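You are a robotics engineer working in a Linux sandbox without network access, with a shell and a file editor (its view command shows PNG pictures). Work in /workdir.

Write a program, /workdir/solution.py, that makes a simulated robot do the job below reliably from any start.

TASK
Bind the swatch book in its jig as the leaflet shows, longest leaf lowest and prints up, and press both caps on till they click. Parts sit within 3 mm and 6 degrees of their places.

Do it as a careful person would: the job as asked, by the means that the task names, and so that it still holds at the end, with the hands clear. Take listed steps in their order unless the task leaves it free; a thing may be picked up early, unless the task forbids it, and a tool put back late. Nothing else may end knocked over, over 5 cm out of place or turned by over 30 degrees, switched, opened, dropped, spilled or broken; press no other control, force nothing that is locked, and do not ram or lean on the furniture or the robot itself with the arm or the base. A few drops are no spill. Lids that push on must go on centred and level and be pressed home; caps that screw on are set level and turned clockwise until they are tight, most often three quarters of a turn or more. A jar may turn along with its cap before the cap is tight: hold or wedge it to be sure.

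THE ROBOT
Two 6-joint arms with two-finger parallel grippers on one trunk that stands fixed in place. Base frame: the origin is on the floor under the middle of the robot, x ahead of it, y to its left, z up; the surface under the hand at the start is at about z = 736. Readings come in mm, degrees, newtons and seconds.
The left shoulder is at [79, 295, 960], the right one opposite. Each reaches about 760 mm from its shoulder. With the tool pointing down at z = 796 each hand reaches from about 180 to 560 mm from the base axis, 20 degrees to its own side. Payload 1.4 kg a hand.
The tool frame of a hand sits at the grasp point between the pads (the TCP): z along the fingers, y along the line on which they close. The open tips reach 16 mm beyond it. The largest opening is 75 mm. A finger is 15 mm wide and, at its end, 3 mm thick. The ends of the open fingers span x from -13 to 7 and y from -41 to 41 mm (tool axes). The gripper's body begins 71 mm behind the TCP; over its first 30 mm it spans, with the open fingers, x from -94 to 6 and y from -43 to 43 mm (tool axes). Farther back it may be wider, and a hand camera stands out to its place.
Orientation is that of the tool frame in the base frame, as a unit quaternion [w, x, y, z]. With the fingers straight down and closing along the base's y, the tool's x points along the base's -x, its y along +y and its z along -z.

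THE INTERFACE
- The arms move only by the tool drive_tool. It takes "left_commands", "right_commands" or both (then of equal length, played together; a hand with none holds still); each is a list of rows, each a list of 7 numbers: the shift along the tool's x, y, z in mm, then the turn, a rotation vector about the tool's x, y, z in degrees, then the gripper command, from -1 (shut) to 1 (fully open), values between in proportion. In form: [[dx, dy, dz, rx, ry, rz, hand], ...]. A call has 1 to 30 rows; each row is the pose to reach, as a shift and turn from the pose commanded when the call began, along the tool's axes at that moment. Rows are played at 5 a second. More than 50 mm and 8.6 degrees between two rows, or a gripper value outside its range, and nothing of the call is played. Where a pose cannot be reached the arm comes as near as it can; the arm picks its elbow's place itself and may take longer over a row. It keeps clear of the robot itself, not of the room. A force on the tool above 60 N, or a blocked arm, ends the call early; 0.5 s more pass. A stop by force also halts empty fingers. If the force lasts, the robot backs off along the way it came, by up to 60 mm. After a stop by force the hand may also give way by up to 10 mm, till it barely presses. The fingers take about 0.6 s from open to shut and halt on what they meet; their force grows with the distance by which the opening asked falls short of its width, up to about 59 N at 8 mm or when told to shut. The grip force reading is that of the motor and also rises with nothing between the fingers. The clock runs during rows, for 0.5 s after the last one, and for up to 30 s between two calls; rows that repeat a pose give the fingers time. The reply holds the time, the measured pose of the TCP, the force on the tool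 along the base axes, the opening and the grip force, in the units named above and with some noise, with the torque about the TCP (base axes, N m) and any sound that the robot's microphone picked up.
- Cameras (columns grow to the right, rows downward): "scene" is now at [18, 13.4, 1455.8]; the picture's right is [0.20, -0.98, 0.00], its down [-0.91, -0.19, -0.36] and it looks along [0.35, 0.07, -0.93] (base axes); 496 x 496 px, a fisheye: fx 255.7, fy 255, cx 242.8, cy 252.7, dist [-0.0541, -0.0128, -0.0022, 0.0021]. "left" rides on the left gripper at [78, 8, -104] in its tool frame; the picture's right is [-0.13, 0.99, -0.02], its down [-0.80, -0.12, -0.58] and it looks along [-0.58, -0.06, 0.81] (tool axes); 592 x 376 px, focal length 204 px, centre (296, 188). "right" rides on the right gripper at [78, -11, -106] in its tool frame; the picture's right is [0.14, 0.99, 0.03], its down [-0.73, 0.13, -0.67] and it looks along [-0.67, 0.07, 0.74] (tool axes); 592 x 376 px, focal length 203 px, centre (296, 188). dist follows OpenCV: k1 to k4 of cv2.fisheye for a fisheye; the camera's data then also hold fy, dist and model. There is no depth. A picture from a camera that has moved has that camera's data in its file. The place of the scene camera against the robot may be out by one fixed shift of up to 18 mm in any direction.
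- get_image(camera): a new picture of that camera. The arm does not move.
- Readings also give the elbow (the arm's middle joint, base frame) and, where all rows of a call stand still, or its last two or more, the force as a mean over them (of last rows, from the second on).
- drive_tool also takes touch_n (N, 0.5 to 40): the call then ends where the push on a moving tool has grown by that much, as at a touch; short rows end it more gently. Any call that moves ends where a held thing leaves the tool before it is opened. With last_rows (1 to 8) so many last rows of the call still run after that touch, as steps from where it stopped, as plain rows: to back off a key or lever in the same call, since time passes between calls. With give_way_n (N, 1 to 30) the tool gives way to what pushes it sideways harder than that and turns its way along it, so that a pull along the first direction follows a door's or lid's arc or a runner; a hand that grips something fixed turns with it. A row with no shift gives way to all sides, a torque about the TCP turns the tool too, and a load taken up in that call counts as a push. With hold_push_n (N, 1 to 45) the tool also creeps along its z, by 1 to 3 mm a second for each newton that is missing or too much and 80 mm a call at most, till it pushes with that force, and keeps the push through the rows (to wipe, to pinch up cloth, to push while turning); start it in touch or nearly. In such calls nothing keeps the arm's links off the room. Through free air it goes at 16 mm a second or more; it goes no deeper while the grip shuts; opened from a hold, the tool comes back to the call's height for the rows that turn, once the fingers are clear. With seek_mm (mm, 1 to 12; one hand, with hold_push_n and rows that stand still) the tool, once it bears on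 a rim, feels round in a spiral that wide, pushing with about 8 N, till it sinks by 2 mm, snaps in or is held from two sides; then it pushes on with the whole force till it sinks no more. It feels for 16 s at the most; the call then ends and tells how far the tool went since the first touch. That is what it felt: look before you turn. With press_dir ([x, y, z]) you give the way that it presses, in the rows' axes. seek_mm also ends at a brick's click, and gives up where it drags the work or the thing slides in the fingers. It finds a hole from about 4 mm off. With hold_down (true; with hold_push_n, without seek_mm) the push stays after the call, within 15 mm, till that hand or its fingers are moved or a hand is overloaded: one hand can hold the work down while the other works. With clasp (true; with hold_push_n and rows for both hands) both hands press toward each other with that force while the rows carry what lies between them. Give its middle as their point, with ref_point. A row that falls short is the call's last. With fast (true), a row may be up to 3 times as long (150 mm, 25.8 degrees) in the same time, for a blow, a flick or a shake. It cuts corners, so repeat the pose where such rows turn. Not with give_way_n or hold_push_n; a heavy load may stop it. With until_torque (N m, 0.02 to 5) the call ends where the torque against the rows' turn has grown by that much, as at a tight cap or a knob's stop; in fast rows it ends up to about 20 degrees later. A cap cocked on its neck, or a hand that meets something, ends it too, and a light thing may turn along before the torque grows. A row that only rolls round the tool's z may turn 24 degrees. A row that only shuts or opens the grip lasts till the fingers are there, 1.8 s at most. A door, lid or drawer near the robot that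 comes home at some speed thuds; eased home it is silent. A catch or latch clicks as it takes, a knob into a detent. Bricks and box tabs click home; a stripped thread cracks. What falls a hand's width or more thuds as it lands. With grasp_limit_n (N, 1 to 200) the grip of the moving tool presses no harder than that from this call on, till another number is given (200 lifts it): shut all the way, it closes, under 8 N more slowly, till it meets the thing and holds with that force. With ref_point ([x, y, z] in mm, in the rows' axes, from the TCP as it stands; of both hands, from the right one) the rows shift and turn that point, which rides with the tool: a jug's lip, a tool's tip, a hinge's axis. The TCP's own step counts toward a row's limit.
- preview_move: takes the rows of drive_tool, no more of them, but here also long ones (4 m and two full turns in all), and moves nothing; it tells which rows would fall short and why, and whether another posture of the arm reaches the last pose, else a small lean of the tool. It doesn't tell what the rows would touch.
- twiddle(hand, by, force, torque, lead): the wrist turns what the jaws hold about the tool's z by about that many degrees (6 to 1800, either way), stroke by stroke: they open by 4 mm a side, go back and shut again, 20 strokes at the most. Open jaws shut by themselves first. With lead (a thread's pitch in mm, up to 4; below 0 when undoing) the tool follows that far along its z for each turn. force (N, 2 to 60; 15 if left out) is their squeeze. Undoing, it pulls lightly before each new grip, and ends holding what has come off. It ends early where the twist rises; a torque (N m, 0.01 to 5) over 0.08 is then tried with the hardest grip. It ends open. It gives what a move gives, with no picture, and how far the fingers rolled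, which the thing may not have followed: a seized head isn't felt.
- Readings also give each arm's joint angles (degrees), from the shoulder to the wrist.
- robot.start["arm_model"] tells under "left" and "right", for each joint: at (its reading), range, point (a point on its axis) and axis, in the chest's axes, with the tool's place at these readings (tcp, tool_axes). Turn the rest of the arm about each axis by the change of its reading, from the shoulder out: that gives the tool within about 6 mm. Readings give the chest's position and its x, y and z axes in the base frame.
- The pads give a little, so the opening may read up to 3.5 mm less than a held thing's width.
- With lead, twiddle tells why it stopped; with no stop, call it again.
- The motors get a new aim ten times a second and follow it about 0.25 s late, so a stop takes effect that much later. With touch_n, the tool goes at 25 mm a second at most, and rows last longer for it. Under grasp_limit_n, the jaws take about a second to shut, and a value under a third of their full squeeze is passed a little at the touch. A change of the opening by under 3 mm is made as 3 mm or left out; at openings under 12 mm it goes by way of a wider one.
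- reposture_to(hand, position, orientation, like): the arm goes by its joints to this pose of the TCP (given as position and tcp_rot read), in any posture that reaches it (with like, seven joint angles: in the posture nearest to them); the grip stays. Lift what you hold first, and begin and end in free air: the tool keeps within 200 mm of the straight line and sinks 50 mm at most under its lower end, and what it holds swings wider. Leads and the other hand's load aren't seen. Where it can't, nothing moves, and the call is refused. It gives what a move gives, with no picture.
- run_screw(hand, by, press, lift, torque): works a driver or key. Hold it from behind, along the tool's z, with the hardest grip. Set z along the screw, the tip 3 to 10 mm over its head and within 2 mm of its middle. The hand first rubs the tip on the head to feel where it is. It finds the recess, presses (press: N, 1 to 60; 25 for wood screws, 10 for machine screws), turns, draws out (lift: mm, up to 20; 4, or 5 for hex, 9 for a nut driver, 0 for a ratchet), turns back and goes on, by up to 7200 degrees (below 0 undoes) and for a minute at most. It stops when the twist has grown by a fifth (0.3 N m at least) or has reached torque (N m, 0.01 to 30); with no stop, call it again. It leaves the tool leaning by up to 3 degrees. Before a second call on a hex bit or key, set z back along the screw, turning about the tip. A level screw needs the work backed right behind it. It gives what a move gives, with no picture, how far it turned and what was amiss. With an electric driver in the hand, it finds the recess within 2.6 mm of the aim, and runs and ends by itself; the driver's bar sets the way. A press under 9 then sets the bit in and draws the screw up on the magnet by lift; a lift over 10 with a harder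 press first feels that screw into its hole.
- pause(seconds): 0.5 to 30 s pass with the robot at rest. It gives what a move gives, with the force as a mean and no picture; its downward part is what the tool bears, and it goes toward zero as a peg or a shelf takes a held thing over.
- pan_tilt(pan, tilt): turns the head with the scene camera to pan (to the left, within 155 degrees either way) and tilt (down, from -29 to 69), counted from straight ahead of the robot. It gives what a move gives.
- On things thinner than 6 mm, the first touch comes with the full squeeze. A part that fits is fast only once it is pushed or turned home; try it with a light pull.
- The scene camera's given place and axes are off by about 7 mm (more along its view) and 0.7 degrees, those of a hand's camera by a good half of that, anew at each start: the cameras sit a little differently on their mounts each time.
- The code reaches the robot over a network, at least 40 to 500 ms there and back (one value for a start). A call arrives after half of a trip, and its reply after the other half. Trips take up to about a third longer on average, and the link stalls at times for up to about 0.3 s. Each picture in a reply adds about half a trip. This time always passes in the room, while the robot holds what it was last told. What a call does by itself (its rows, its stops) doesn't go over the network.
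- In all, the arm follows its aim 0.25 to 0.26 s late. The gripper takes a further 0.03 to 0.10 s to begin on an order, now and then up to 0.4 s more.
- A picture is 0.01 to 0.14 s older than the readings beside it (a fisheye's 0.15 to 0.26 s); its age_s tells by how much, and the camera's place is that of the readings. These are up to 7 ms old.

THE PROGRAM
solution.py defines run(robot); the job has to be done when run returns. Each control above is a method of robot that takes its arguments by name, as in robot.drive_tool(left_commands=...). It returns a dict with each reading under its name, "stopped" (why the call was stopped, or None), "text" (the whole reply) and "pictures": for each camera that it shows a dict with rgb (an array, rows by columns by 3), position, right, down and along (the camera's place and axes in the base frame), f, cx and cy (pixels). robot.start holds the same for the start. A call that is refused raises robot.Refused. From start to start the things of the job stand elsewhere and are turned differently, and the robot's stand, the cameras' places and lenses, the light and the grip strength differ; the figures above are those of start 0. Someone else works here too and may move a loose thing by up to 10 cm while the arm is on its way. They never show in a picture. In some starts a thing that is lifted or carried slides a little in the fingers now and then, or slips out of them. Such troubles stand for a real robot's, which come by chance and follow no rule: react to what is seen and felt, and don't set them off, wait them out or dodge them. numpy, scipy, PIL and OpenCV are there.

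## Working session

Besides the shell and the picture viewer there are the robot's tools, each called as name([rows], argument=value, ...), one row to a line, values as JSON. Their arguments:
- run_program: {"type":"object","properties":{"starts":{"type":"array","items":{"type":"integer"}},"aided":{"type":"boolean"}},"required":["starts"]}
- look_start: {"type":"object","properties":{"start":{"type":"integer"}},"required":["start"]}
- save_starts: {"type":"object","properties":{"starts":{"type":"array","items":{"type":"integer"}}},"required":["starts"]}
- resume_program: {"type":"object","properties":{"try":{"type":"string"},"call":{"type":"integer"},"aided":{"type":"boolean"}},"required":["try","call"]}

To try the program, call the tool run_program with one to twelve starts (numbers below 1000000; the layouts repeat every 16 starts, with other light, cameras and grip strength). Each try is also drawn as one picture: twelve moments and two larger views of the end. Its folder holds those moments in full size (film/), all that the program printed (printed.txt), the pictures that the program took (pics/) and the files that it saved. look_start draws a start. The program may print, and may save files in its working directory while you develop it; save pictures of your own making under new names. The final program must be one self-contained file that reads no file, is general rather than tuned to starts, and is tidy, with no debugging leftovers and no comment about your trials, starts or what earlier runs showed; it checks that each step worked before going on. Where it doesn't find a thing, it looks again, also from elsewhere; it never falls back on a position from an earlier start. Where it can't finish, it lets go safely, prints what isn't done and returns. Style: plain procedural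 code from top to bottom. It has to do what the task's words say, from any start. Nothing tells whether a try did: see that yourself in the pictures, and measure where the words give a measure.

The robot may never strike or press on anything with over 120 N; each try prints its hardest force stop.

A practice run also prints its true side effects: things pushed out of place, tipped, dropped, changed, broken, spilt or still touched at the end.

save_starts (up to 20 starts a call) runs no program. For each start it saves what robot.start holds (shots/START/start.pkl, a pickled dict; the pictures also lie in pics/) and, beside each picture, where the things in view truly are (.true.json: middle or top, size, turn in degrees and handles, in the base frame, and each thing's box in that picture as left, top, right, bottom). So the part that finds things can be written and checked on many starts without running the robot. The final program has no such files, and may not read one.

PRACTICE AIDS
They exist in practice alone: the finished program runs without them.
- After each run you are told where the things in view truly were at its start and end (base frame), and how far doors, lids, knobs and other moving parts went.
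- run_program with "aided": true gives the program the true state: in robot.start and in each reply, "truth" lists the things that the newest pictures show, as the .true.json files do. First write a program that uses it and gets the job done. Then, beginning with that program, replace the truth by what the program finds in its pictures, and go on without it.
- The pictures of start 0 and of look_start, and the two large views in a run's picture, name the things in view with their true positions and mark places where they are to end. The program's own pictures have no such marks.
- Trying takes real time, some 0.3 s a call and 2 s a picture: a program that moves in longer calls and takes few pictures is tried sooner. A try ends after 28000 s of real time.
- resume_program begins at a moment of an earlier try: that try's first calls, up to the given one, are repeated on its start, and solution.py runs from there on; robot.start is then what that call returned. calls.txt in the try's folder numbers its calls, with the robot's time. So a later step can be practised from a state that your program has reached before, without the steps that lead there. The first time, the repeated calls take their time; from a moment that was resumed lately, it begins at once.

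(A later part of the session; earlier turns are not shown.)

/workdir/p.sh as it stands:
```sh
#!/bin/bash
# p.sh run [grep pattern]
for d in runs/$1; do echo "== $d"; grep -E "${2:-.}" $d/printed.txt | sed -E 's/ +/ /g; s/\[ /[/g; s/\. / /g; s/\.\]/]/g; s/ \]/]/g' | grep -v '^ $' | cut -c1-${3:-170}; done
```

run_program(starts=[6001,6003,6014,6015,6009,6010,6000,6002,6004,6005,6006,6007])

```text
start 6001: the program ran to its end; ended at 1084 s after 488 calls; force stops 0; side effects: none; picture: runs/089_start6001/film.png
truly, at the start (base frame, mm): floral swatch leaf middle [445.0, 367.0, 772.0], turned -82.0 degrees; striped swatch leaf middle [531.0, -214.0, 771.0], turned 94.0 degrees; spotted swatch leaf middle [536.0, 379.0, 772.0], turned -82.0 degrees; zigzag swatch leaf middle [354.0, 354.0, 772.0], turned -82.0 degrees; title cover middle [616.0, -205.0, 771.0], turned 96.0 degrees; post cap middle [529.0, 51.0, 755.0], turned 79.0 degrees; post cap middle [348.0, -33.0, 755.0], turned -95.0 degrees; long leaf rest middle [445.0, 367.0, 759.0], turned -82.0 degrees; short leaf rest middle [574.0, -211.0, 759.0], turned -86.0 degrees
truly, at the end (base frame, mm): floral swatch leaf middle [464.0, 86.0, 761.0], turned -85.0 degrees; striped swatch leaf middle [463.0, 103.0, 765.0], turned -85.0 degrees; spotted swatch leaf middle [461.0, 119.0, 769.0], turned -85.0 degrees; zigzag swatch leaf middle [460.0, 136.0, 772.0], turned -85.0 degrees; title cover middle [459.0, 153.0, 776.0], turned -85.0 degrees; long leaf rest middle [448.0, 368.0, 759.0], turned -82.0 degrees
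The book is bound, and both caps have clicked.

start 6003: the program ran to its end; ended at 1150 s after 758 calls; force stops 0; side effects: none; picture: runs/089_start6003/film.png
truly, at the start (base frame, mm): floral swatch leaf middle [348.0, 452.0, 769.0], turned -90.0 degrees; striped swatch leaf middle [431.0, -168.0, 766.0], turned 96.0 degrees; spotted swatch leaf middle [441.0, 451.0, 769.0], turned -90.0 degrees; zigzag swatch leaf middle [255.0, 456.0, 769.0], turned -112.0 degrees; title cover middle [507.0, -180.0, 766.0], turned 77.0 degrees; post cap middle [336.0, -68.0, 752.0], turned -131.0 degrees; post cap middle [501.0, -87.0, 752.0], turned 106.0 degrees; back cover middle [415.0, 135.0, 768.0], turned -83.0 degrees; long leaf rest middle [348.0, 452.0, 756.0], turned -90.0 degrees; short leaf rest middle [466.0, -172.0, 755.0], turned -103.0 degrees
truly, at the end (base frame, mm): floral swatch leaf middle [414.0, 139.0, 758.0], turned -83.0 degrees; striped swatch leaf middle [411.0, 156.0, 762.0], turned -84.0 degrees; spotted swatch leaf middle [410.0, 172.0, 766.0], turned -83.0 degrees; zigzag swatch leaf middle [408.0, 188.0, 770.0], turned -83.0 degrees; title cover middle [405.0, 205.0, 774.0], turned -83.0 degrees; long leaf rest middle [354.0, 448.0, 756.0], turned -90.0 degrees
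The book is bound, and both caps have clicked.

start 6014: the program ran to its end; ended at 1365 s after 731 calls; force stops 0; side effects: none; picture: runs/089_start6014/film.png
truly, at the start (base frame, mm): floral swatch leaf middle [455.0, 244.0, 760.0], turned -62.0 degrees; striped swatch leaf middle [386.0, -241.0, 760.0], turned 82.0 degrees; spotted swatch leaf middle [539.0, 289.0, 760.0], turned -62.0 degrees; zigzag swatch leaf middle [371.0, 199.0, 760.0], turned -62.0 degrees; title cover middle [471.0, -255.0, 760.0], turned -99.0 degrees; post cap middle [304.0, -202.0, 744.0], turned 29.0 degrees; post cap middle [412.0, 95.0, 744.0], turned -7.0 degrees; back cover middle [475.0, -11.0, 765.0], turned -93.0 degrees; short leaf rest middle [430.0, -247.0, 747.0], turned -98.0 degrees; long leaf rest middle [455.0, 244.0, 748.0], turned -62.0 degrees
truly, at the end (base frame, mm): floral swatch leaf middle [474.0, -8.0, 754.0], turned -93.0 degrees; striped swatch leaf middle [477.0, 11.0, 759.0], turned -93.0 degrees; spotted swatch leaf middle [477.0, 29.0, 763.0], turned -92.0 degrees; zigzag swatch leaf middle [478.0, 48.0, 767.0], turned -93.0 degrees; title cover middle [479.0, 66.0, 771.0], turned -93.0 degrees; post cap middle [465.0, 93.0, 782.0], turned -132.0 degrees; post cap middle [495.0, 91.0, 782.0], turned -146.0 degrees; long leaf rest middle [454.0, 246.0, 748.0], turned -62.0 degrees; short leaf rest middle [430.0, -247.0, 747.0], turned -98.0 degrees
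striped leaf: not where it was expected
striped leaf: stopped in row 7 (left hand): the held thing left the tool; the commanded pose is now the measured one
The book is bound, and both caps have clicked.

start 6015: the program ran to its end; ended at 1587 s after 730 calls; force stops 0; side effects: none; picture: runs/089_start6015/film.png
truly, at the start (base frame, mm): floral swatch leaf middle [529.0, 156.0, 757.0], turned -70.0 degrees; striped swatch leaf middle [421.0, -377.0, 757.0], turned 73.0 degrees; spotted swatch leaf middle [613.0, 187.0, 757.0], turned -70.0 degrees; zigzag swatch leaf middle [444.0, 126.0, 757.0], turned -70.0 degrees; title cover middle [510.0, -408.0, 757.0], turned -108.0 degrees; post cap middle [598.0, -326.0, 741.0], turned -83.0 degrees; post cap middle [389.0, -105.0, 741.0], turned -170.0 degrees; back cover middle [531.0, -108.0, 762.0], turned -93.0 degrees; short leaf rest middle [465.0, -391.0, 744.0], turned -107.0 degrees; long leaf rest middle [529.0, 156.0, 744.0], turned -70.0 degrees
truly, at the end (base frame, mm): floral swatch leaf middle [535.0, -112.0, 751.0], turned -94.0 degrees; striped swatch leaf middle [536.0, -93.0, 755.0], turned -95.0 degrees; spotted swatch leaf middle [538.0, -75.0, 760.0], turned -94.0 degrees; zigzag swatch leaf middle [539.0, -56.0, 764.0], turned -94.0 degrees; title cover middle [541.0, -37.0, 768.0], turned -94.0 degrees; short leaf rest middle [465.0, -391.0, 744.0], turned -107.0 degrees
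cap: not where it was expected
The book is bound, and both caps have clicked.

start 6009: the program ran to its end; ended at 1680 s after 1155 calls; force stops 0; side effects: none; picture: runs/089_start6009/film.png
truly, at the start (base frame, mm): floral swatch leaf middle [360.0, 281.0, 754.0], turned -57.0 degrees; striped swatch leaf middle [311.0, -235.0, 751.0], turned 85.0 degrees; spotted swatch leaf middle [430.0, 328.0, 754.0], turned -57.0 degrees; zigzag swatch leaf middle [290.0, 235.0, 754.0], turned -57.0 degrees; title cover middle [400.0, -227.0, 751.0], turned 83.0 degrees; post cap middle [373.0, -375.0, 738.0], turned -60.0 degrees; post cap middle [324.0, -109.0, 738.0], turned 158.0 degrees; long leaf rest middle [360.0, 281.0, 741.0], turned -57.0 degrees; back cover middle [402.0, 30.0, 754.0], turned -85.0 degrees; short leaf rest middle [360.0, -219.0, 740.0], turned -103.0 degrees; leaflet middle [694.0, 113.0, 855.0], turned -76.0 degrees
truly, at the end (base frame, mm): floral swatch leaf middle [401.0, 31.0, 744.0], turned -86.0 degrees; striped swatch leaf middle [401.0, 49.0, 748.0], turned -85.0 degrees; spotted swatch leaf middle [398.0, 66.0, 752.0], turned -85.0 degrees; zigzag swatch leaf middle [397.0, 84.0, 756.0], turned -85.0 degrees; title cover middle [396.0, 102.0, 760.0], turned -85.0 degrees; post cap middle [408.0, 128.0, 770.0], turned -122.0 degrees; post cap middle [380.0, 125.0, 770.0], turned 96.0 degrees; long leaf rest middle [362.0, 285.0, 741.0], turned -57.0 degrees; short leaf rest middle [360.0, -219.0, 740.0], turned -103.0 degrees
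striped leaf: not where it was expected
cap: the arm fell short
The book is bound, and both caps have clicked.

start 6010: the program ran to its end; ended at 1182 s after 663 calls; force stops 0; side effects: none; picture: runs/089_start6010/film.png
truly, at the start (base frame, mm): floral swatch leaf middle [404.0, 260.0, 763.0], turned -105.0 degrees; striped swatch leaf middle [267.0, -261.0, 760.0], turned 75.0 degrees; spotted swatch leaf middle [489.0, 237.0, 763.0], turned -105.0 degrees; zigzag swatch leaf middle [315.0, 298.0, 763.0], turned -115.0 degrees; title cover middle [357.0, -260.0, 760.0], turned 86.0 degrees; post cap middle [446.0, -360.0, 747.0], turned -155.0 degrees; post cap middle [528.0, -385.0, 747.0], turned 172.0 degrees; long leaf rest middle [404.0, 260.0, 750.0], turned -105.0 degrees; back cover middle [386.0, -25.0, 763.0], turned -96.0 degrees; short leaf rest middle [312.0, -248.0, 749.0], turned -106.0 degrees; leaflet middle [683.0, 14.0, 878.0], turned -104.0 degrees
truly, at the end (base frame, mm): floral swatch leaf middle [385.0, -23.0, 753.0], turned -97.0 degrees; striped swatch leaf middle [387.0, -5.0, 757.0], turned -97.0 degrees; spotted swatch leaf middle [389.0, 13.0, 761.0], turned -96.0 degrees; zigzag swatch leaf middle [391.0, 30.0, 765.0], turned -96.0 degrees; title cover middle [393.0, 47.0, 769.0], turned -96.0 degrees; post cap middle [382.0, 73.0, 778.0], turned 159.0 degrees; post cap middle [410.0, 70.0, 778.0], turned -142.0 degrees; short leaf rest middle [316.0, -249.0, 749.0], turned -105.0 degrees; long leaf rest middle [417.0, 256.0, 750.0], turned -106.0 degrees
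The book is bound, and both caps have clicked.

start 6000: the program ran to its end; ended at 1350 s after 1058 calls; force stops 0; side effects: none; picture: runs/089_start6000/film.png
truly, at the start (base frame, mm): floral swatch leaf middle [366.0, 336.0, 757.0], turned -69.0 degrees; striped swatch leaf middle [312.0, -209.0, 758.0], turned 80.0 degrees; spotted swatch leaf middle [452.0, 369.0, 753.0], turned -70.0 degrees; zigzag swatch leaf middle [281.0, 303.0, 741.0], turned -69.0 degrees; title cover middle [419.0, -199.0, 758.0], turned 99.0 degrees; post cap middle [290.0, -21.0, 744.0], turned -54.0 degrees; post cap middle [566.0, -248.0, 744.0], turned 26.0 degrees; back cover middle [381.0, 73.0, 764.0], turned -93.0 degrees; short leaf rest middle [377.0, -206.0, 746.0], turned -83.0 degrees; long leaf rest middle [405.0, 380.0, 745.0], turned -20.0 degrees
truly, at the end (base frame, mm): floral swatch leaf middle [381.0, 77.0, 754.0], turned -93.0 degrees; striped swatch leaf middle [381.0, 95.0, 758.0], turned -93.0 degrees; spotted swatch leaf middle [382.0, 114.0, 762.0], turned -94.0 degrees; zigzag swatch leaf middle [384.0, 133.0, 766.0], turned -93.0 degrees; title cover middle [385.0, 152.0, 771.0], turned -94.0 degrees; long leaf rest middle [399.0, 380.0, 745.0], turned -19.0 degrees; short leaf rest middle [377.0, -206.0, 746.0], turned -83.0 degrees
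spotted leaf: stopped in row 7 (left hand): the held thing left the tool; the commanded pose is now the measured one
The book is bound, and both caps have clicked.

start 6002: the program ran to its end; ended at 1387 s after 940 calls; force stops 0; side effects: none; picture: runs/089_start6002/film.png
truly, at the start (base frame, mm): floral swatch leaf middle [289.0, 464.0, 757.0], turned -73.0 degrees; striped swatch leaf middle [372.0, -198.0, 759.0], turned 75.0 degrees; spotted swatch leaf middle [375.0, 490.0, 754.0], turned -72.0 degrees; zigzag swatch leaf middle [202.0, 438.0, 750.0], turned -75.0 degrees; title cover middle [465.0, -223.0, 759.0], turned 68.0 degrees; post cap middle [443.0, 72.0, 744.0], turned -15.0 degrees; post cap middle [281.0, 13.0, 744.0], turned 123.0 degrees; long leaf rest middle [346.0, 455.0, 746.0], turned -108.0 degrees; short leaf rest middle [417.0, -210.0, 747.0], turned -105.0 degrees; back cover middle [371.0, 123.0, 760.0], turned -83.0 degrees
truly, at the end (base frame, mm): floral swatch leaf middle [370.0, 125.0, 750.0], turned -84.0 degrees; striped swatch leaf middle [368.0, 143.0, 754.0], turned -84.0 degrees; spotted swatch leaf middle [365.0, 161.0, 758.0], turned -84.0 degrees; zigzag swatch leaf middle [364.0, 179.0, 762.0], turned -83.0 degrees; title cover middle [362.0, 196.0, 766.0], turned -83.0 degrees; long leaf rest middle [346.0, 455.0, 746.0], turned -108.0 degrees; short leaf rest middle [416.0, -210.0, 747.0], turned -105.0 degrees; back cover middle [371.0, 123.0, 760.0], turned -83.0 degrees
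The book is bound, and both caps have clicked.

start 6004: the program ran to its end; ended at 1443 s after 623 calls; force stops 0; side effects: none; picture: runs/089_start6004/film.png
truly, at the start (base frame, mm): floral swatch leaf middle [495.0, 236.0, 767.0], turned -95.0 degrees; striped swatch leaf middle [393.0, -297.0, 768.0], turned 93.0 degrees; spotted swatch leaf middle [590.0, 228.0, 767.0], turned -95.0 degrees; zigzag swatch leaf middle [394.0, 226.0, 767.0], turned -91.0 degrees; title cover middle [482.0, -295.0, 768.0], turned -87.0 degrees; post cap middle [417.0, -444.0, 752.0], turned 65.0 degrees; post cap middle [551.0, -132.0, 752.0], turned -157.0 degrees; short leaf rest middle [439.0, -295.0, 755.0], turned -87.0 degrees; long leaf rest middle [495.0, 236.0, 755.0], turned -95.0 degrees
truly, at the end (base frame, mm): floral swatch leaf middle [489.0, -4.0, 762.0], turned -91.0 degrees; striped swatch leaf middle [489.0, 13.0, 766.0], turned -91.0 degrees; spotted swatch leaf middle [490.0, 31.0, 770.0], turned -90.0 degrees; zigzag swatch leaf middle [490.0, 49.0, 774.0], turned -90.0 degrees; title cover middle [490.0, 67.0, 778.0], turned -90.0 degrees; post cap middle [475.0, 93.0, 788.0], turned -85.0 degrees; post cap middle [504.0, 92.0, 788.0], turned -108.0 degrees; short leaf rest middle [439.0, -295.0, 755.0], turned -87.0 degrees; long leaf rest middle [495.0, 236.0, 755.0], turned -95.0 degrees
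The book is bound, and both caps have clicked.

start 6005: the program ran to its end; ended at 1321 s after 850 calls; force stops 0; side effects: none; picture: runs/089_start6005/film.png
truly, at the start (base frame, mm): floral swatch leaf middle [328.0, 395.0, 759.0], turned -92.0 degrees; striped swatch leaf middle [291.0, -244.0, 758.0], turned 78.0 degrees; spotted swatch leaf middle [424.0, 392.0, 759.0], turned -92.0 degrees; zigzag swatch leaf middle [234.0, 398.0, 759.0], turned -110.0 degrees; title cover middle [374.0, -262.0, 758.0], turned 90.0 degrees; post cap middle [619.0, -208.0, 743.0], turned -4.0 degrees; post cap middle [529.0, 33.0, 743.0], turned -134.0 degrees; long leaf rest middle [328.0, 395.0, 747.0], turned -92.0 degrees; back cover middle [390.0, 52.0, 759.0], turned -85.0 degrees; short leaf rest middle [334.0, -253.0, 746.0], turned -102.0 degrees; leaflet middle [685.0, 116.0, 870.0], turned -90.0 degrees
truly, at the end (base frame, mm): floral swatch leaf middle [388.0, 54.0, 749.0], turned -85.0 degrees; striped swatch leaf middle [387.0, 72.0, 753.0], turned -85.0 degrees; spotted swatch leaf middle [386.0, 89.0, 757.0], turned -85.0 degrees; zigzag swatch leaf middle [384.0, 106.0, 761.0], turned -85.0 degrees; title cover middle [382.0, 124.0, 765.0], turned -85.0 degrees; long leaf rest middle [328.0, 395.0, 747.0], turned -92.0 degrees; short leaf rest middle [334.0, -253.0, 746.0], turned -102.0 degrees
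The book is bound, and both caps have clicked.

start 6006: the program ran to its end; ended at 1364 s after 708 calls; force stops 0; side effects: none; picture: runs/089_start6006/film.png
truly, at the start (base frame, mm): floral swatch leaf middle [433.0, 346.0, 755.0], turned -106.0 degrees; striped swatch leaf middle [360.0, -192.0, 755.0], turned 97.0 degrees; spotted swatch leaf middle [519.0, 321.0, 755.0], turned -106.0 degrees; zigzag swatch leaf middle [337.0, 391.0, 755.0], turned -121.0 degrees; title cover middle [470.0, -172.0, 755.0], turned -88.0 degrees; post cap middle [398.0, -63.0, 741.0], turned -162.0 degrees; post cap middle [493.0, -291.0, 741.0], turned -6.0 degrees; back cover middle [452.0, 66.0, 757.0], turned -85.0 degrees; long leaf rest middle [433.0, 346.0, 743.0], turned -106.0 degrees; leaflet middle [661.0, 12.0, 863.0], turned -74.0 degrees; short leaf rest middle [423.0, -173.0, 743.0], turned -85.0 degrees
truly, at the end (base frame, mm): floral swatch leaf middle [451.0, 69.0, 747.0], turned -85.0 degrees; striped swatch leaf middle [450.0, 86.0, 751.0], turned -85.0 degrees; spotted swatch leaf middle [447.0, 104.0, 755.0], turned -85.0 degrees; zigzag swatch leaf middle [446.0, 121.0, 759.0], turned -85.0 degrees; title cover middle [444.0, 138.0, 763.0], turned -85.0 degrees; long leaf rest middle [435.0, 345.0, 743.0], turned -106.0 degrees; short leaf rest middle [423.0, -173.0, 743.0], turned -85.0 degrees
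The book is bound, and both caps have clicked.

start 6007: the program ran to its end; ended at 1215 s after 515 calls; force stops 0; side effects: none; picture: runs/089_start6007/film.png
truly, at the start (base frame, mm): floral swatch leaf middle [390.0, 205.0, 753.0], turned -84.0 degrees; striped swatch leaf middle [365.0, -394.0, 754.0], turned 124.0 degrees; spotted swatch leaf middle [476.0, 214.0, 753.0], turned -84.0 degrees; zigzag swatch leaf middle [327.0, 161.0, 753.0], turned -75.0 degrees; title cover middle [451.0, -346.0, 754.0], turned 125.0 degrees; post cap middle [361.0, -201.0, 739.0], turned -78.0 degrees; post cap middle [610.0, -286.0, 739.0], turned 99.0 degrees; short leaf rest middle [414.0, -375.0, 742.0], turned -54.0 degrees; long leaf rest middle [408.0, 185.0, 741.0], turned -74.0 degrees; back cover middle [433.0, -65.0, 754.0], turned -87.0 degrees
truly, at the end (base frame, mm): floral swatch leaf middle [434.0, -63.0, 745.0], turned -86.0 degrees; striped swatch leaf middle [432.0, -47.0, 748.0], turned -87.0 degrees; spotted swatch leaf middle [431.0, -31.0, 752.0], turned -87.0 degrees; zigzag swatch leaf middle [430.0, -14.0, 756.0], turned -87.0 degrees; title cover middle [429.0, 2.0, 759.0], turned -87.0 degrees; post cap middle [415.0, 24.0, 769.0], turned -135.0 degrees; post cap middle [441.0, 25.0, 769.0], turned 138.0 degrees; short leaf rest middle [413.0, -375.0, 742.0], turned -54.0 degrees; long leaf rest middle [401.0, 182.0, 741.0], turned -73.0 degrees
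The book is bound, and both caps have clicked.
```

```bash
cd /workdir && python3 dev/ends.py 089; python3 -c "
from PIL import Image; print(Image.open('pics/a.png').size)"; cat dev/ends.py; ls runs/089_start6000 runs/089_start6000/film
```

```text
(1320, 896)
# ends.py RUNPREFIX : the book in the last film frame of each try
import cv2,numpy as np,glob,sys
ims=[]
for d in sorted(glob.glob(f'/workdir/runs/{sys.argv[1]}_*')):
    im=cv2.imread(sorted(glob.glob(d+'/film/*.png'))[-1]); f=im.astype(float); b,g,r=f.transpose(2,0,1)
    yellow=((r>1.6*b)&(g>1.5*b)&(abs(r-g)<0.35*r)&(r>110)).astype(np.float32)
    teal=((g>1.25*r)&(b>1.2*r)&(abs(b-g)<0.25*g)&(g>60)).astype(np.float32)
    pur=((b>1.35*g)&(r>1.1*g)&(b>60)).astype(np.float32)
    B=lambda m:cv2.blur(m,(70,24)); s=np.minimum(np.minimum(B(yellow),B(pur)),B(teal)*2); s[:int(0.47*len(s))]=0
    y,x=np.unravel_index(cv2.blur(s,(31,11)).argmax(),s.shape)
    c=cv2.resize(im[y-28:y+28,x-55:x+55],None,fx=4,fy=4,interpolation=cv2.INTER_CUBIC); cv2.putText(c,d.split('/')[-1],(3,14),0,0.5,(0,0,255),1); ims.append(c)
while len(ims)%3: ims.append(0*ims[0])
cv2.imwrite('/workdir/pics/a.png',np.vstack([np.hstack(ims[i:i+3]) for i in range(0,len(ims),3)]))
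runs/089_start6000:
calls.txt
film
film.png
pics
printed.txt
solution.py

runs/089_start6000/film:
00_0s.png
01_52s.png
02_102s.png
03_160s.png
04_249s.png
05_392s.png
06_530s.png
07_657s.png
08_801s.png
09_991s.png
10_1123s.png
11_1350s.png
```

View /workdir/pics/a.png

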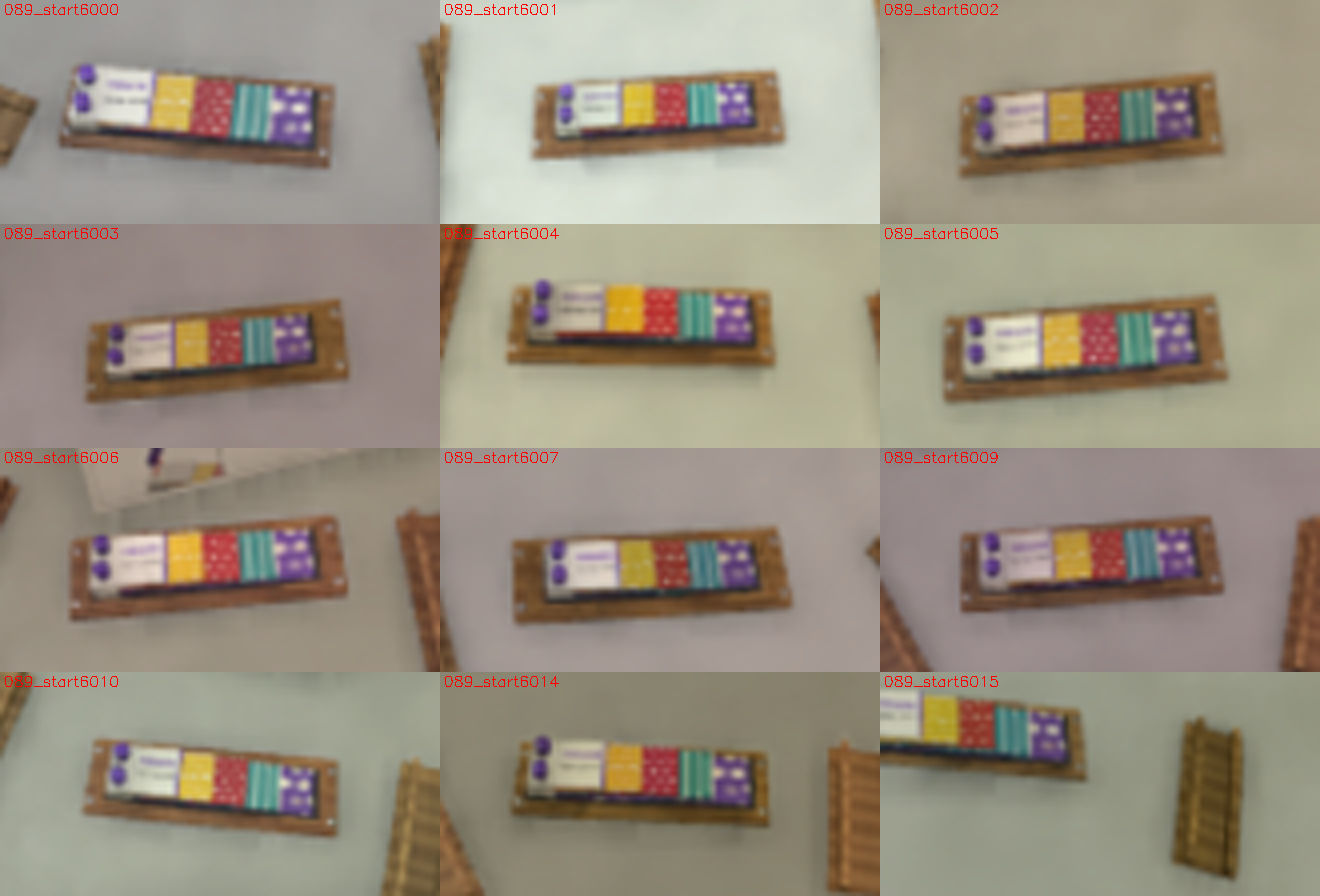

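View /workdir/runs/089_start6015/film.png

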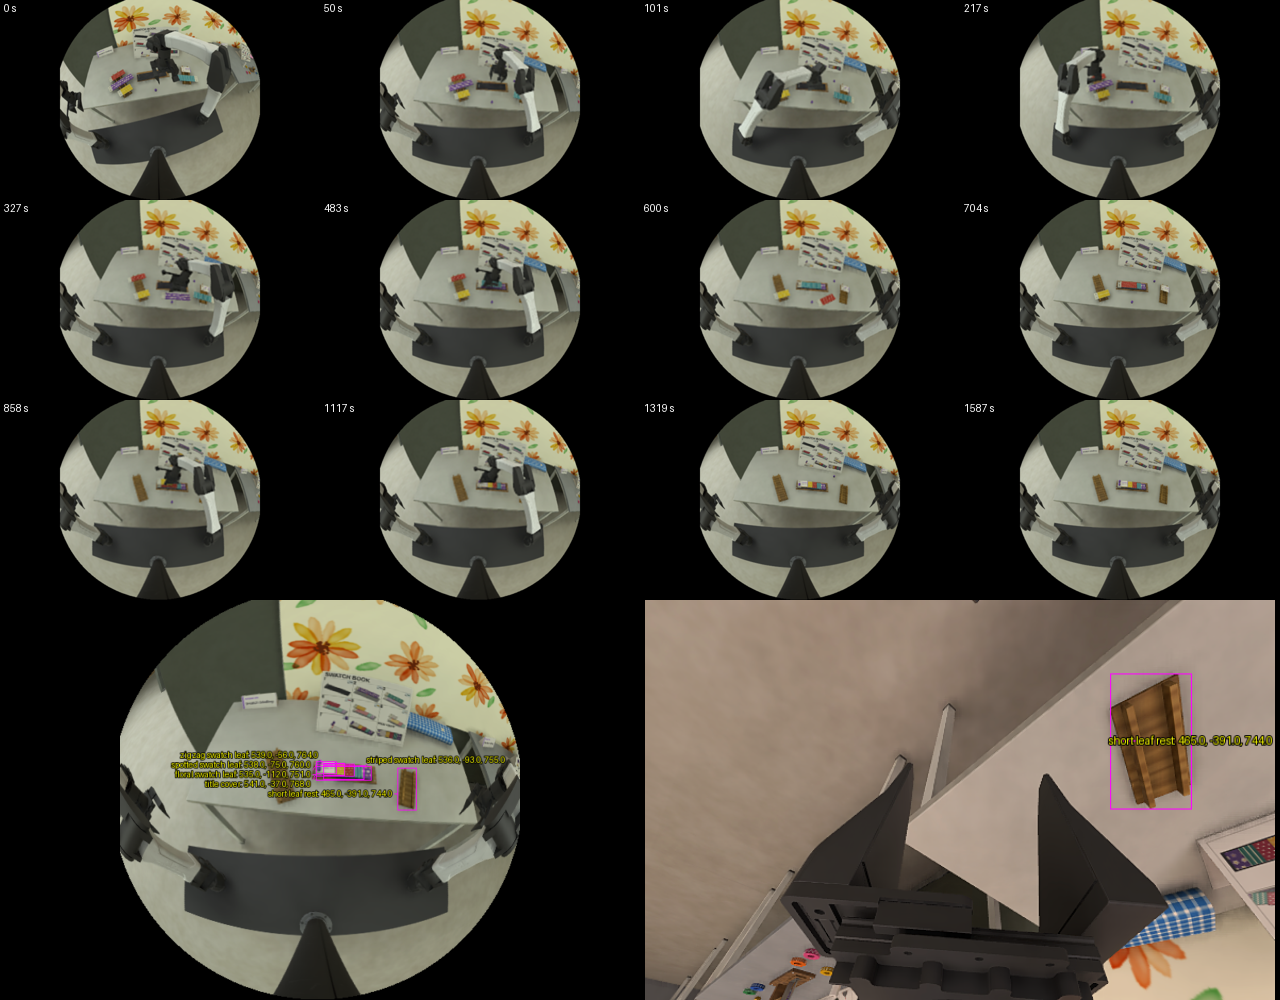

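```bash
cd /workdir && for d in runs/089_*; do echo "$d: snaps $(grep -c -i -E 'snap|click' $d/calls.txt) thuds $(grep -c -i thud $d/calls.txt) left-tool $(grep -c 'left the tool' $d/calls.txt)"; done; tail -3 runs/089_start6015/calls.txt | cut -c1-250; sed -n 1,140p solution.py
```

```text
runs/089_start6000: snaps 0 thuds 0 left-tool 0
runs/089_start6001: snaps 0 thuds 0 left-tool 0
runs/089_start6002: snaps 0 thuds 0 left-tool 0
runs/089_start6003: snaps 0 thuds 0 left-tool 0
runs/089_start6004: snaps 0 thuds 0 left-tool 0
runs/089_start6005: snaps 0 thuds 0 left-tool 0
runs/089_start6006: snaps 0 thuds 0 left-tool 0
runs/089_start6007: snaps 0 thuds 0 left-tool 0
runs/089_start6009: snaps 0 thuds 0 left-tool 0
runs/089_start6010: snaps 0 thuds 0 left-tool 0
runs/089_start6014: snaps 0 thuds 0 left-tool 0
runs/089_start6015: snaps 0 thuds 0 left-tool 0
728 1580.0 s drive_tool
729 1585.5 s drive_tool
730 1586.5 s drive_tool
"""Bind the swatch book: lower the leaves over the posts, longest first, then set both caps and press them on.

The head's camera finds things roughly; the hands' cameras guide every grip and every move onto the posts. What can't
be taken to the posts in one grip is put down beside the jig and gripped anew. Each step is checked by sight, by the
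fingers' opening or by the cap's click, and is tried again if it did not work."""
import itertools
import re

import cv2
import numpy as np
from scipy.optimize import least_squares
from scipy.spatial.transform import Rotation

HANDS = ("left", "right")
SIDE = {"left": 1, "right": -1}
UP = np.array([0.0, 0.0, 1.0])

# ---------------------------------------------------------------- poses (4 x 4, mm, degrees)


def pose(shift=(0, 0, 0), turn=(0, 0, 0)):
    T = np.eye(4)
    T[:3, :3] = cv2.Rodrigues(np.radians(np.array(turn, float)))[0]
    T[:3, 3] = shift
    return T


def inv(T):
    return np.linalg.inv(T)


def put(T, points):
    return np.asarray(points, float) @ T[:3, :3].T + T[:3, 3]


def turn_of(T):
    return np.degrees(Rotation.from_matrix(T[:3, :3]).as_rotvec())


def heading_of(T):
    return np.degrees(np.arctan2(T[1, 0], T[0, 0]))


def levelled(T):
    return pose(T[:3, 3], (0, 0, heading_of(T)))


def norm(v):
    return float(np.linalg.norm(v))


# ---------------------------------------------------------------- the arms' geometry


def arm_links(model, chest):
    point, axis = np.array(model["point"]), np.array(model["axis"])
    wrist = point[5] + axis[5] * (axis[5] @ (point[4] - point[5]))
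    fore = point[4] - point[3]
    return {
        "base": np.array([*point[0, :2], point[1, 2]]) + chest,
        "offset": norm((point[1] - point[0])[:2]),
        "upper": norm(point[3] - point[1]),
        "fore": norm(fore),
        "bend": model["at"][1] + model["at"][3] - np.degrees(np.arccos(fore[2] / norm(fore))),
        "wrist": norm(wrist - point[4]),
        "tool": np.array(model["tool_axes"]) @ (model["tcp"] - wrist),
    }


def forward(arm, q):
    T = pose(arm["base"], (0, 0, q[0])) @ pose((arm["offset"], 0, 0), (0, q[1], 0))
    T = T @ pose((0, 0, arm["upper"]), (0, q[2] - arm["bend"], 0))
    T = T @ pose((0, 0, arm["fore"]), (0, q[3] + arm["bend"], 0))
    T = T @ pose((0, 0, arm["wrist"]), (q[4], 0, 0)) @ pose(turn=(0, 0, q[5]))
    return T @ pose(arm["tool"])


def slopes(arm, q, carried=np.eye(4)):
    """How a pose that the tool carries shifts and turns (rows) for a degree of each joint (columns)."""
    T, *moved = (forward(arm, q + step) @ carried for step in [0, *np.eye(6) / 100])
    return 100 * np.column_stack([np.r_[(M - T)[:3, 3], turn_of(M @ inv(T))] for M in moved])


def joints_for(arm, T, error=0):
    """Joint readings for a tool pose, and how far (about degrees) it lies inside the arm's limits."""
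    w = T[:3, 3] - T[:3, :3] @ arm["tool"] - arm["base"]
    swing = np.degrees(np.arctan2(w[1], w[0]))
    M = pose(turn=(0, 0, -swing)) @ T
    pitch = np.arctan2(M[0, 2], M[2, 2]) % (2 * np.pi)
    lean, roll = np.degrees([np.arcsin(np.clip(-M[1, 2], -1, 1)), np.arctan2(M[1, 0], M[1, 1])])
    out = np.hypot(w[0], w[1]) - arm["offset"] - arm["wrist"] * np.sin(pitch)
    up = w[2] - arm["wrist"] * np.cos(pitch)
    a, b, span = arm["upper"], arm["fore"], np.hypot(out, up)
    elbow = np.arccos(np.clip((span**2 - a * a - b * b) / (2 * a * b), -1, 1))
    lift = np.arctan2(out, up) - np.arctan2(b * np.sin(elbow), a + b * np.cos(elbow))
    lift, elbow = np.degrees(lift), np.degrees(elbow) + arm["bend"]
    q = np.array([swing, lift, elbow, np.degrees(pitch) - lift - elbow, lean, roll]) - error
    room = min((a + b - span) / 3, (out - 110) / 3, 153 - q[2], 88 - abs(q[3]), 88 - abs(q[4]), 118 - abs(q[5]))
    return q, room


# ---------------------------------------------------------------- pictures

OPEN = 75.0
# Outline of a finger in the tool frame, y counted from its pad: the outer edge down to the tip, then the inner one.
FINGER = np.array([(6, 22.5, -50), (5.75, 7.35, -13.47), (5.52, 2.6, 13.86), (5.52, 0, 13.86), (-6.73, -0.39, 12.54),
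                   (-44.8, 1.72, -30)])


def camera_pose(picture):
    T = pose(picture["position"])
    T[:3, :3] = Rotation.from_matrix(np.column_stack([picture[k] for k in ("right", "down", "along")])).as_matrix()
    return T


def pixels(view, points):
    """Where points of the camera's frame lie in its picture."""
    if "dist" in view:
        r = np.hypot(points[..., 0], points[..., 1]) + 1e-9
        t = np.arctan2(r, points[..., 2])
        gain = t * (1 + sum(k * t ** (2 * i + 2) for i, k in enumerate(view["dist"]))) / r
    else:
        gain = 1 / np.maximum(points[..., 2], 1)
    centre = np.array([view["cx"], view["cy"]]) - 0.5
    return points[..., :2] * gain[..., None] * [view["f"], view.get("fy", view["f"])] + centre


def sample(image, uv, how=cv2.INTER_CUBIC):
    uv = np.clip(uv, -9, 999).astype(np.float32)
    return cv2.remap(image, uv[..., 0], uv[..., 1], how)


def ramp(value, zero, one):
    return np.clip((value - zero) / (one - zero), 0, 1)


def hide(mask, uv, margin=2):
    corners = [np.round(uv).astype(np.int32)]
    cv2.fillPoly(mask, corners, 0)
    cv2.polylines(mask, corners, True, 0, 2 * margin)
```

```bash
cd /workdir && python3 -c "
import cv2,glob
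im=cv2.imread(sorted(glob.glob('runs/089_start6015/film/*.png'))[-1]); print(im.shape)
h,w=im.shape[:2]
x,y=int(w*0.565),int(h*0.43)
cv2.imwrite('pics/a.png',cv2.resize(im[y-35:y+35,x-70:x+70],None,fx=6,fy=6,interpolation=cv2.INTER_CUBIC))
"; cat runs/089_start6000/printed.txt runs/089_start6014/printed.txt; ls runs/089_start6000/pics | wc -l; ls runs/089_start6000/pics | grep scene | grep png | tr '\n' ' '; echo; ls runs/089_start6014/pics | grep scene | grep png | tr '\n' ' '
```

```text
(400, 640, 3)
spotted leaf: stopped in row 7 (left hand): the held thing left the tool; the commanded pose is now the measured one
The book is bound, and both caps have clicked.
striped leaf: not where it was expected
striped leaf: stopped in row 7 (left hand): the held thing left the tool; the commanded pose is now the measured one
The book is bound, and both caps have clicked.
370
000_scene.png 009_scene.png 056_scene.png 118_scene.png 251_scene.png 346_scene.png 420_scene.png 489_scene.png 496_scene.png 581_scene.png 777_scene.png 784_scene.png 
000_scene.png 009_scene.png 060_scene.png 168_scene.png 176_scene.png 312_scene.png 363_scene.png 405_scene.png 412_scene.png 491_scene.png 693_scene.png 
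```

View /workdir/pics/a.png

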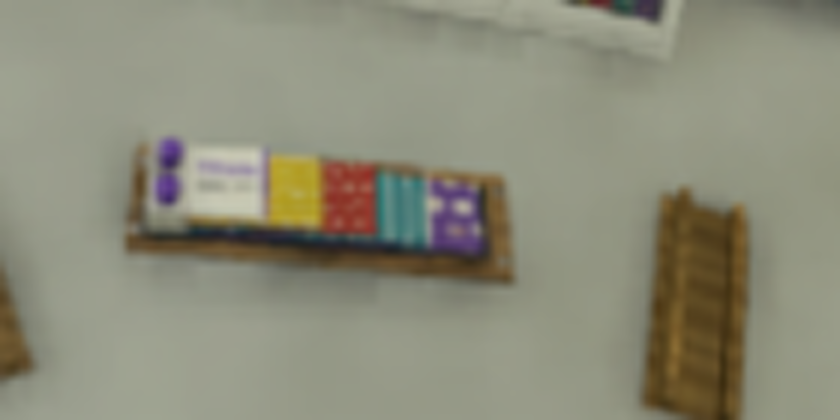

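```bash
cd /workdir && python3 -c "
import cv2,glob,numpy as np
ims=[]
for d,ns in (('6000',(118,251,346,420)),('6014',(60,168,176,312))):
    row=[]
    for n in ns:
        im=cv2.imread(f'runs/089_start{d}/pics/{n:03d}_scene.png')[150:330,110:390]
        im=cv2.resize(im,None,fx=1.5,fy=1.5,interpolation=cv2.INTER_CUBIC); cv2.putText(im,f'{d} {n}',(3,14),0,0.5,(0,0,255),1); row.append(im)
    ims.append(np.hstack(row))
cv2.imwrite('pics/a.png',np.vstack(ims))
"; ./p.sh '088_start5010' '' 200 | awk -F'[# ]' '{ if ($2+0>=745 && $2+0<=790) print }' | head -30
```

```text
#760 take left [-18.6 -0 12.6 -0 -175 -0] 0.867 [150.5 510.6 747.8 -1.7 -4.2 116.1]
#764 hover [-6.3 -6.8 -10.2 -0.1 -1.9 -0.1] taps 1 elbow 142
#766 high -0.343 [0.3 0.8 0.2 -2.1 0 -0.4] 0.5 2.5
#767 width 54 54.6
#768 REPLY ['stopped in row 7 (left hand): the held thing left the tool; the commanded pose is now the measured one']
#768 SETBACK stopped in row 7 (left hand): the held thing left the tool; the commanded pose is now the measured one
#779 found zigzag leaf 0.934 [154.3 510.4 749.3 -0.4 -0.8 117]
```

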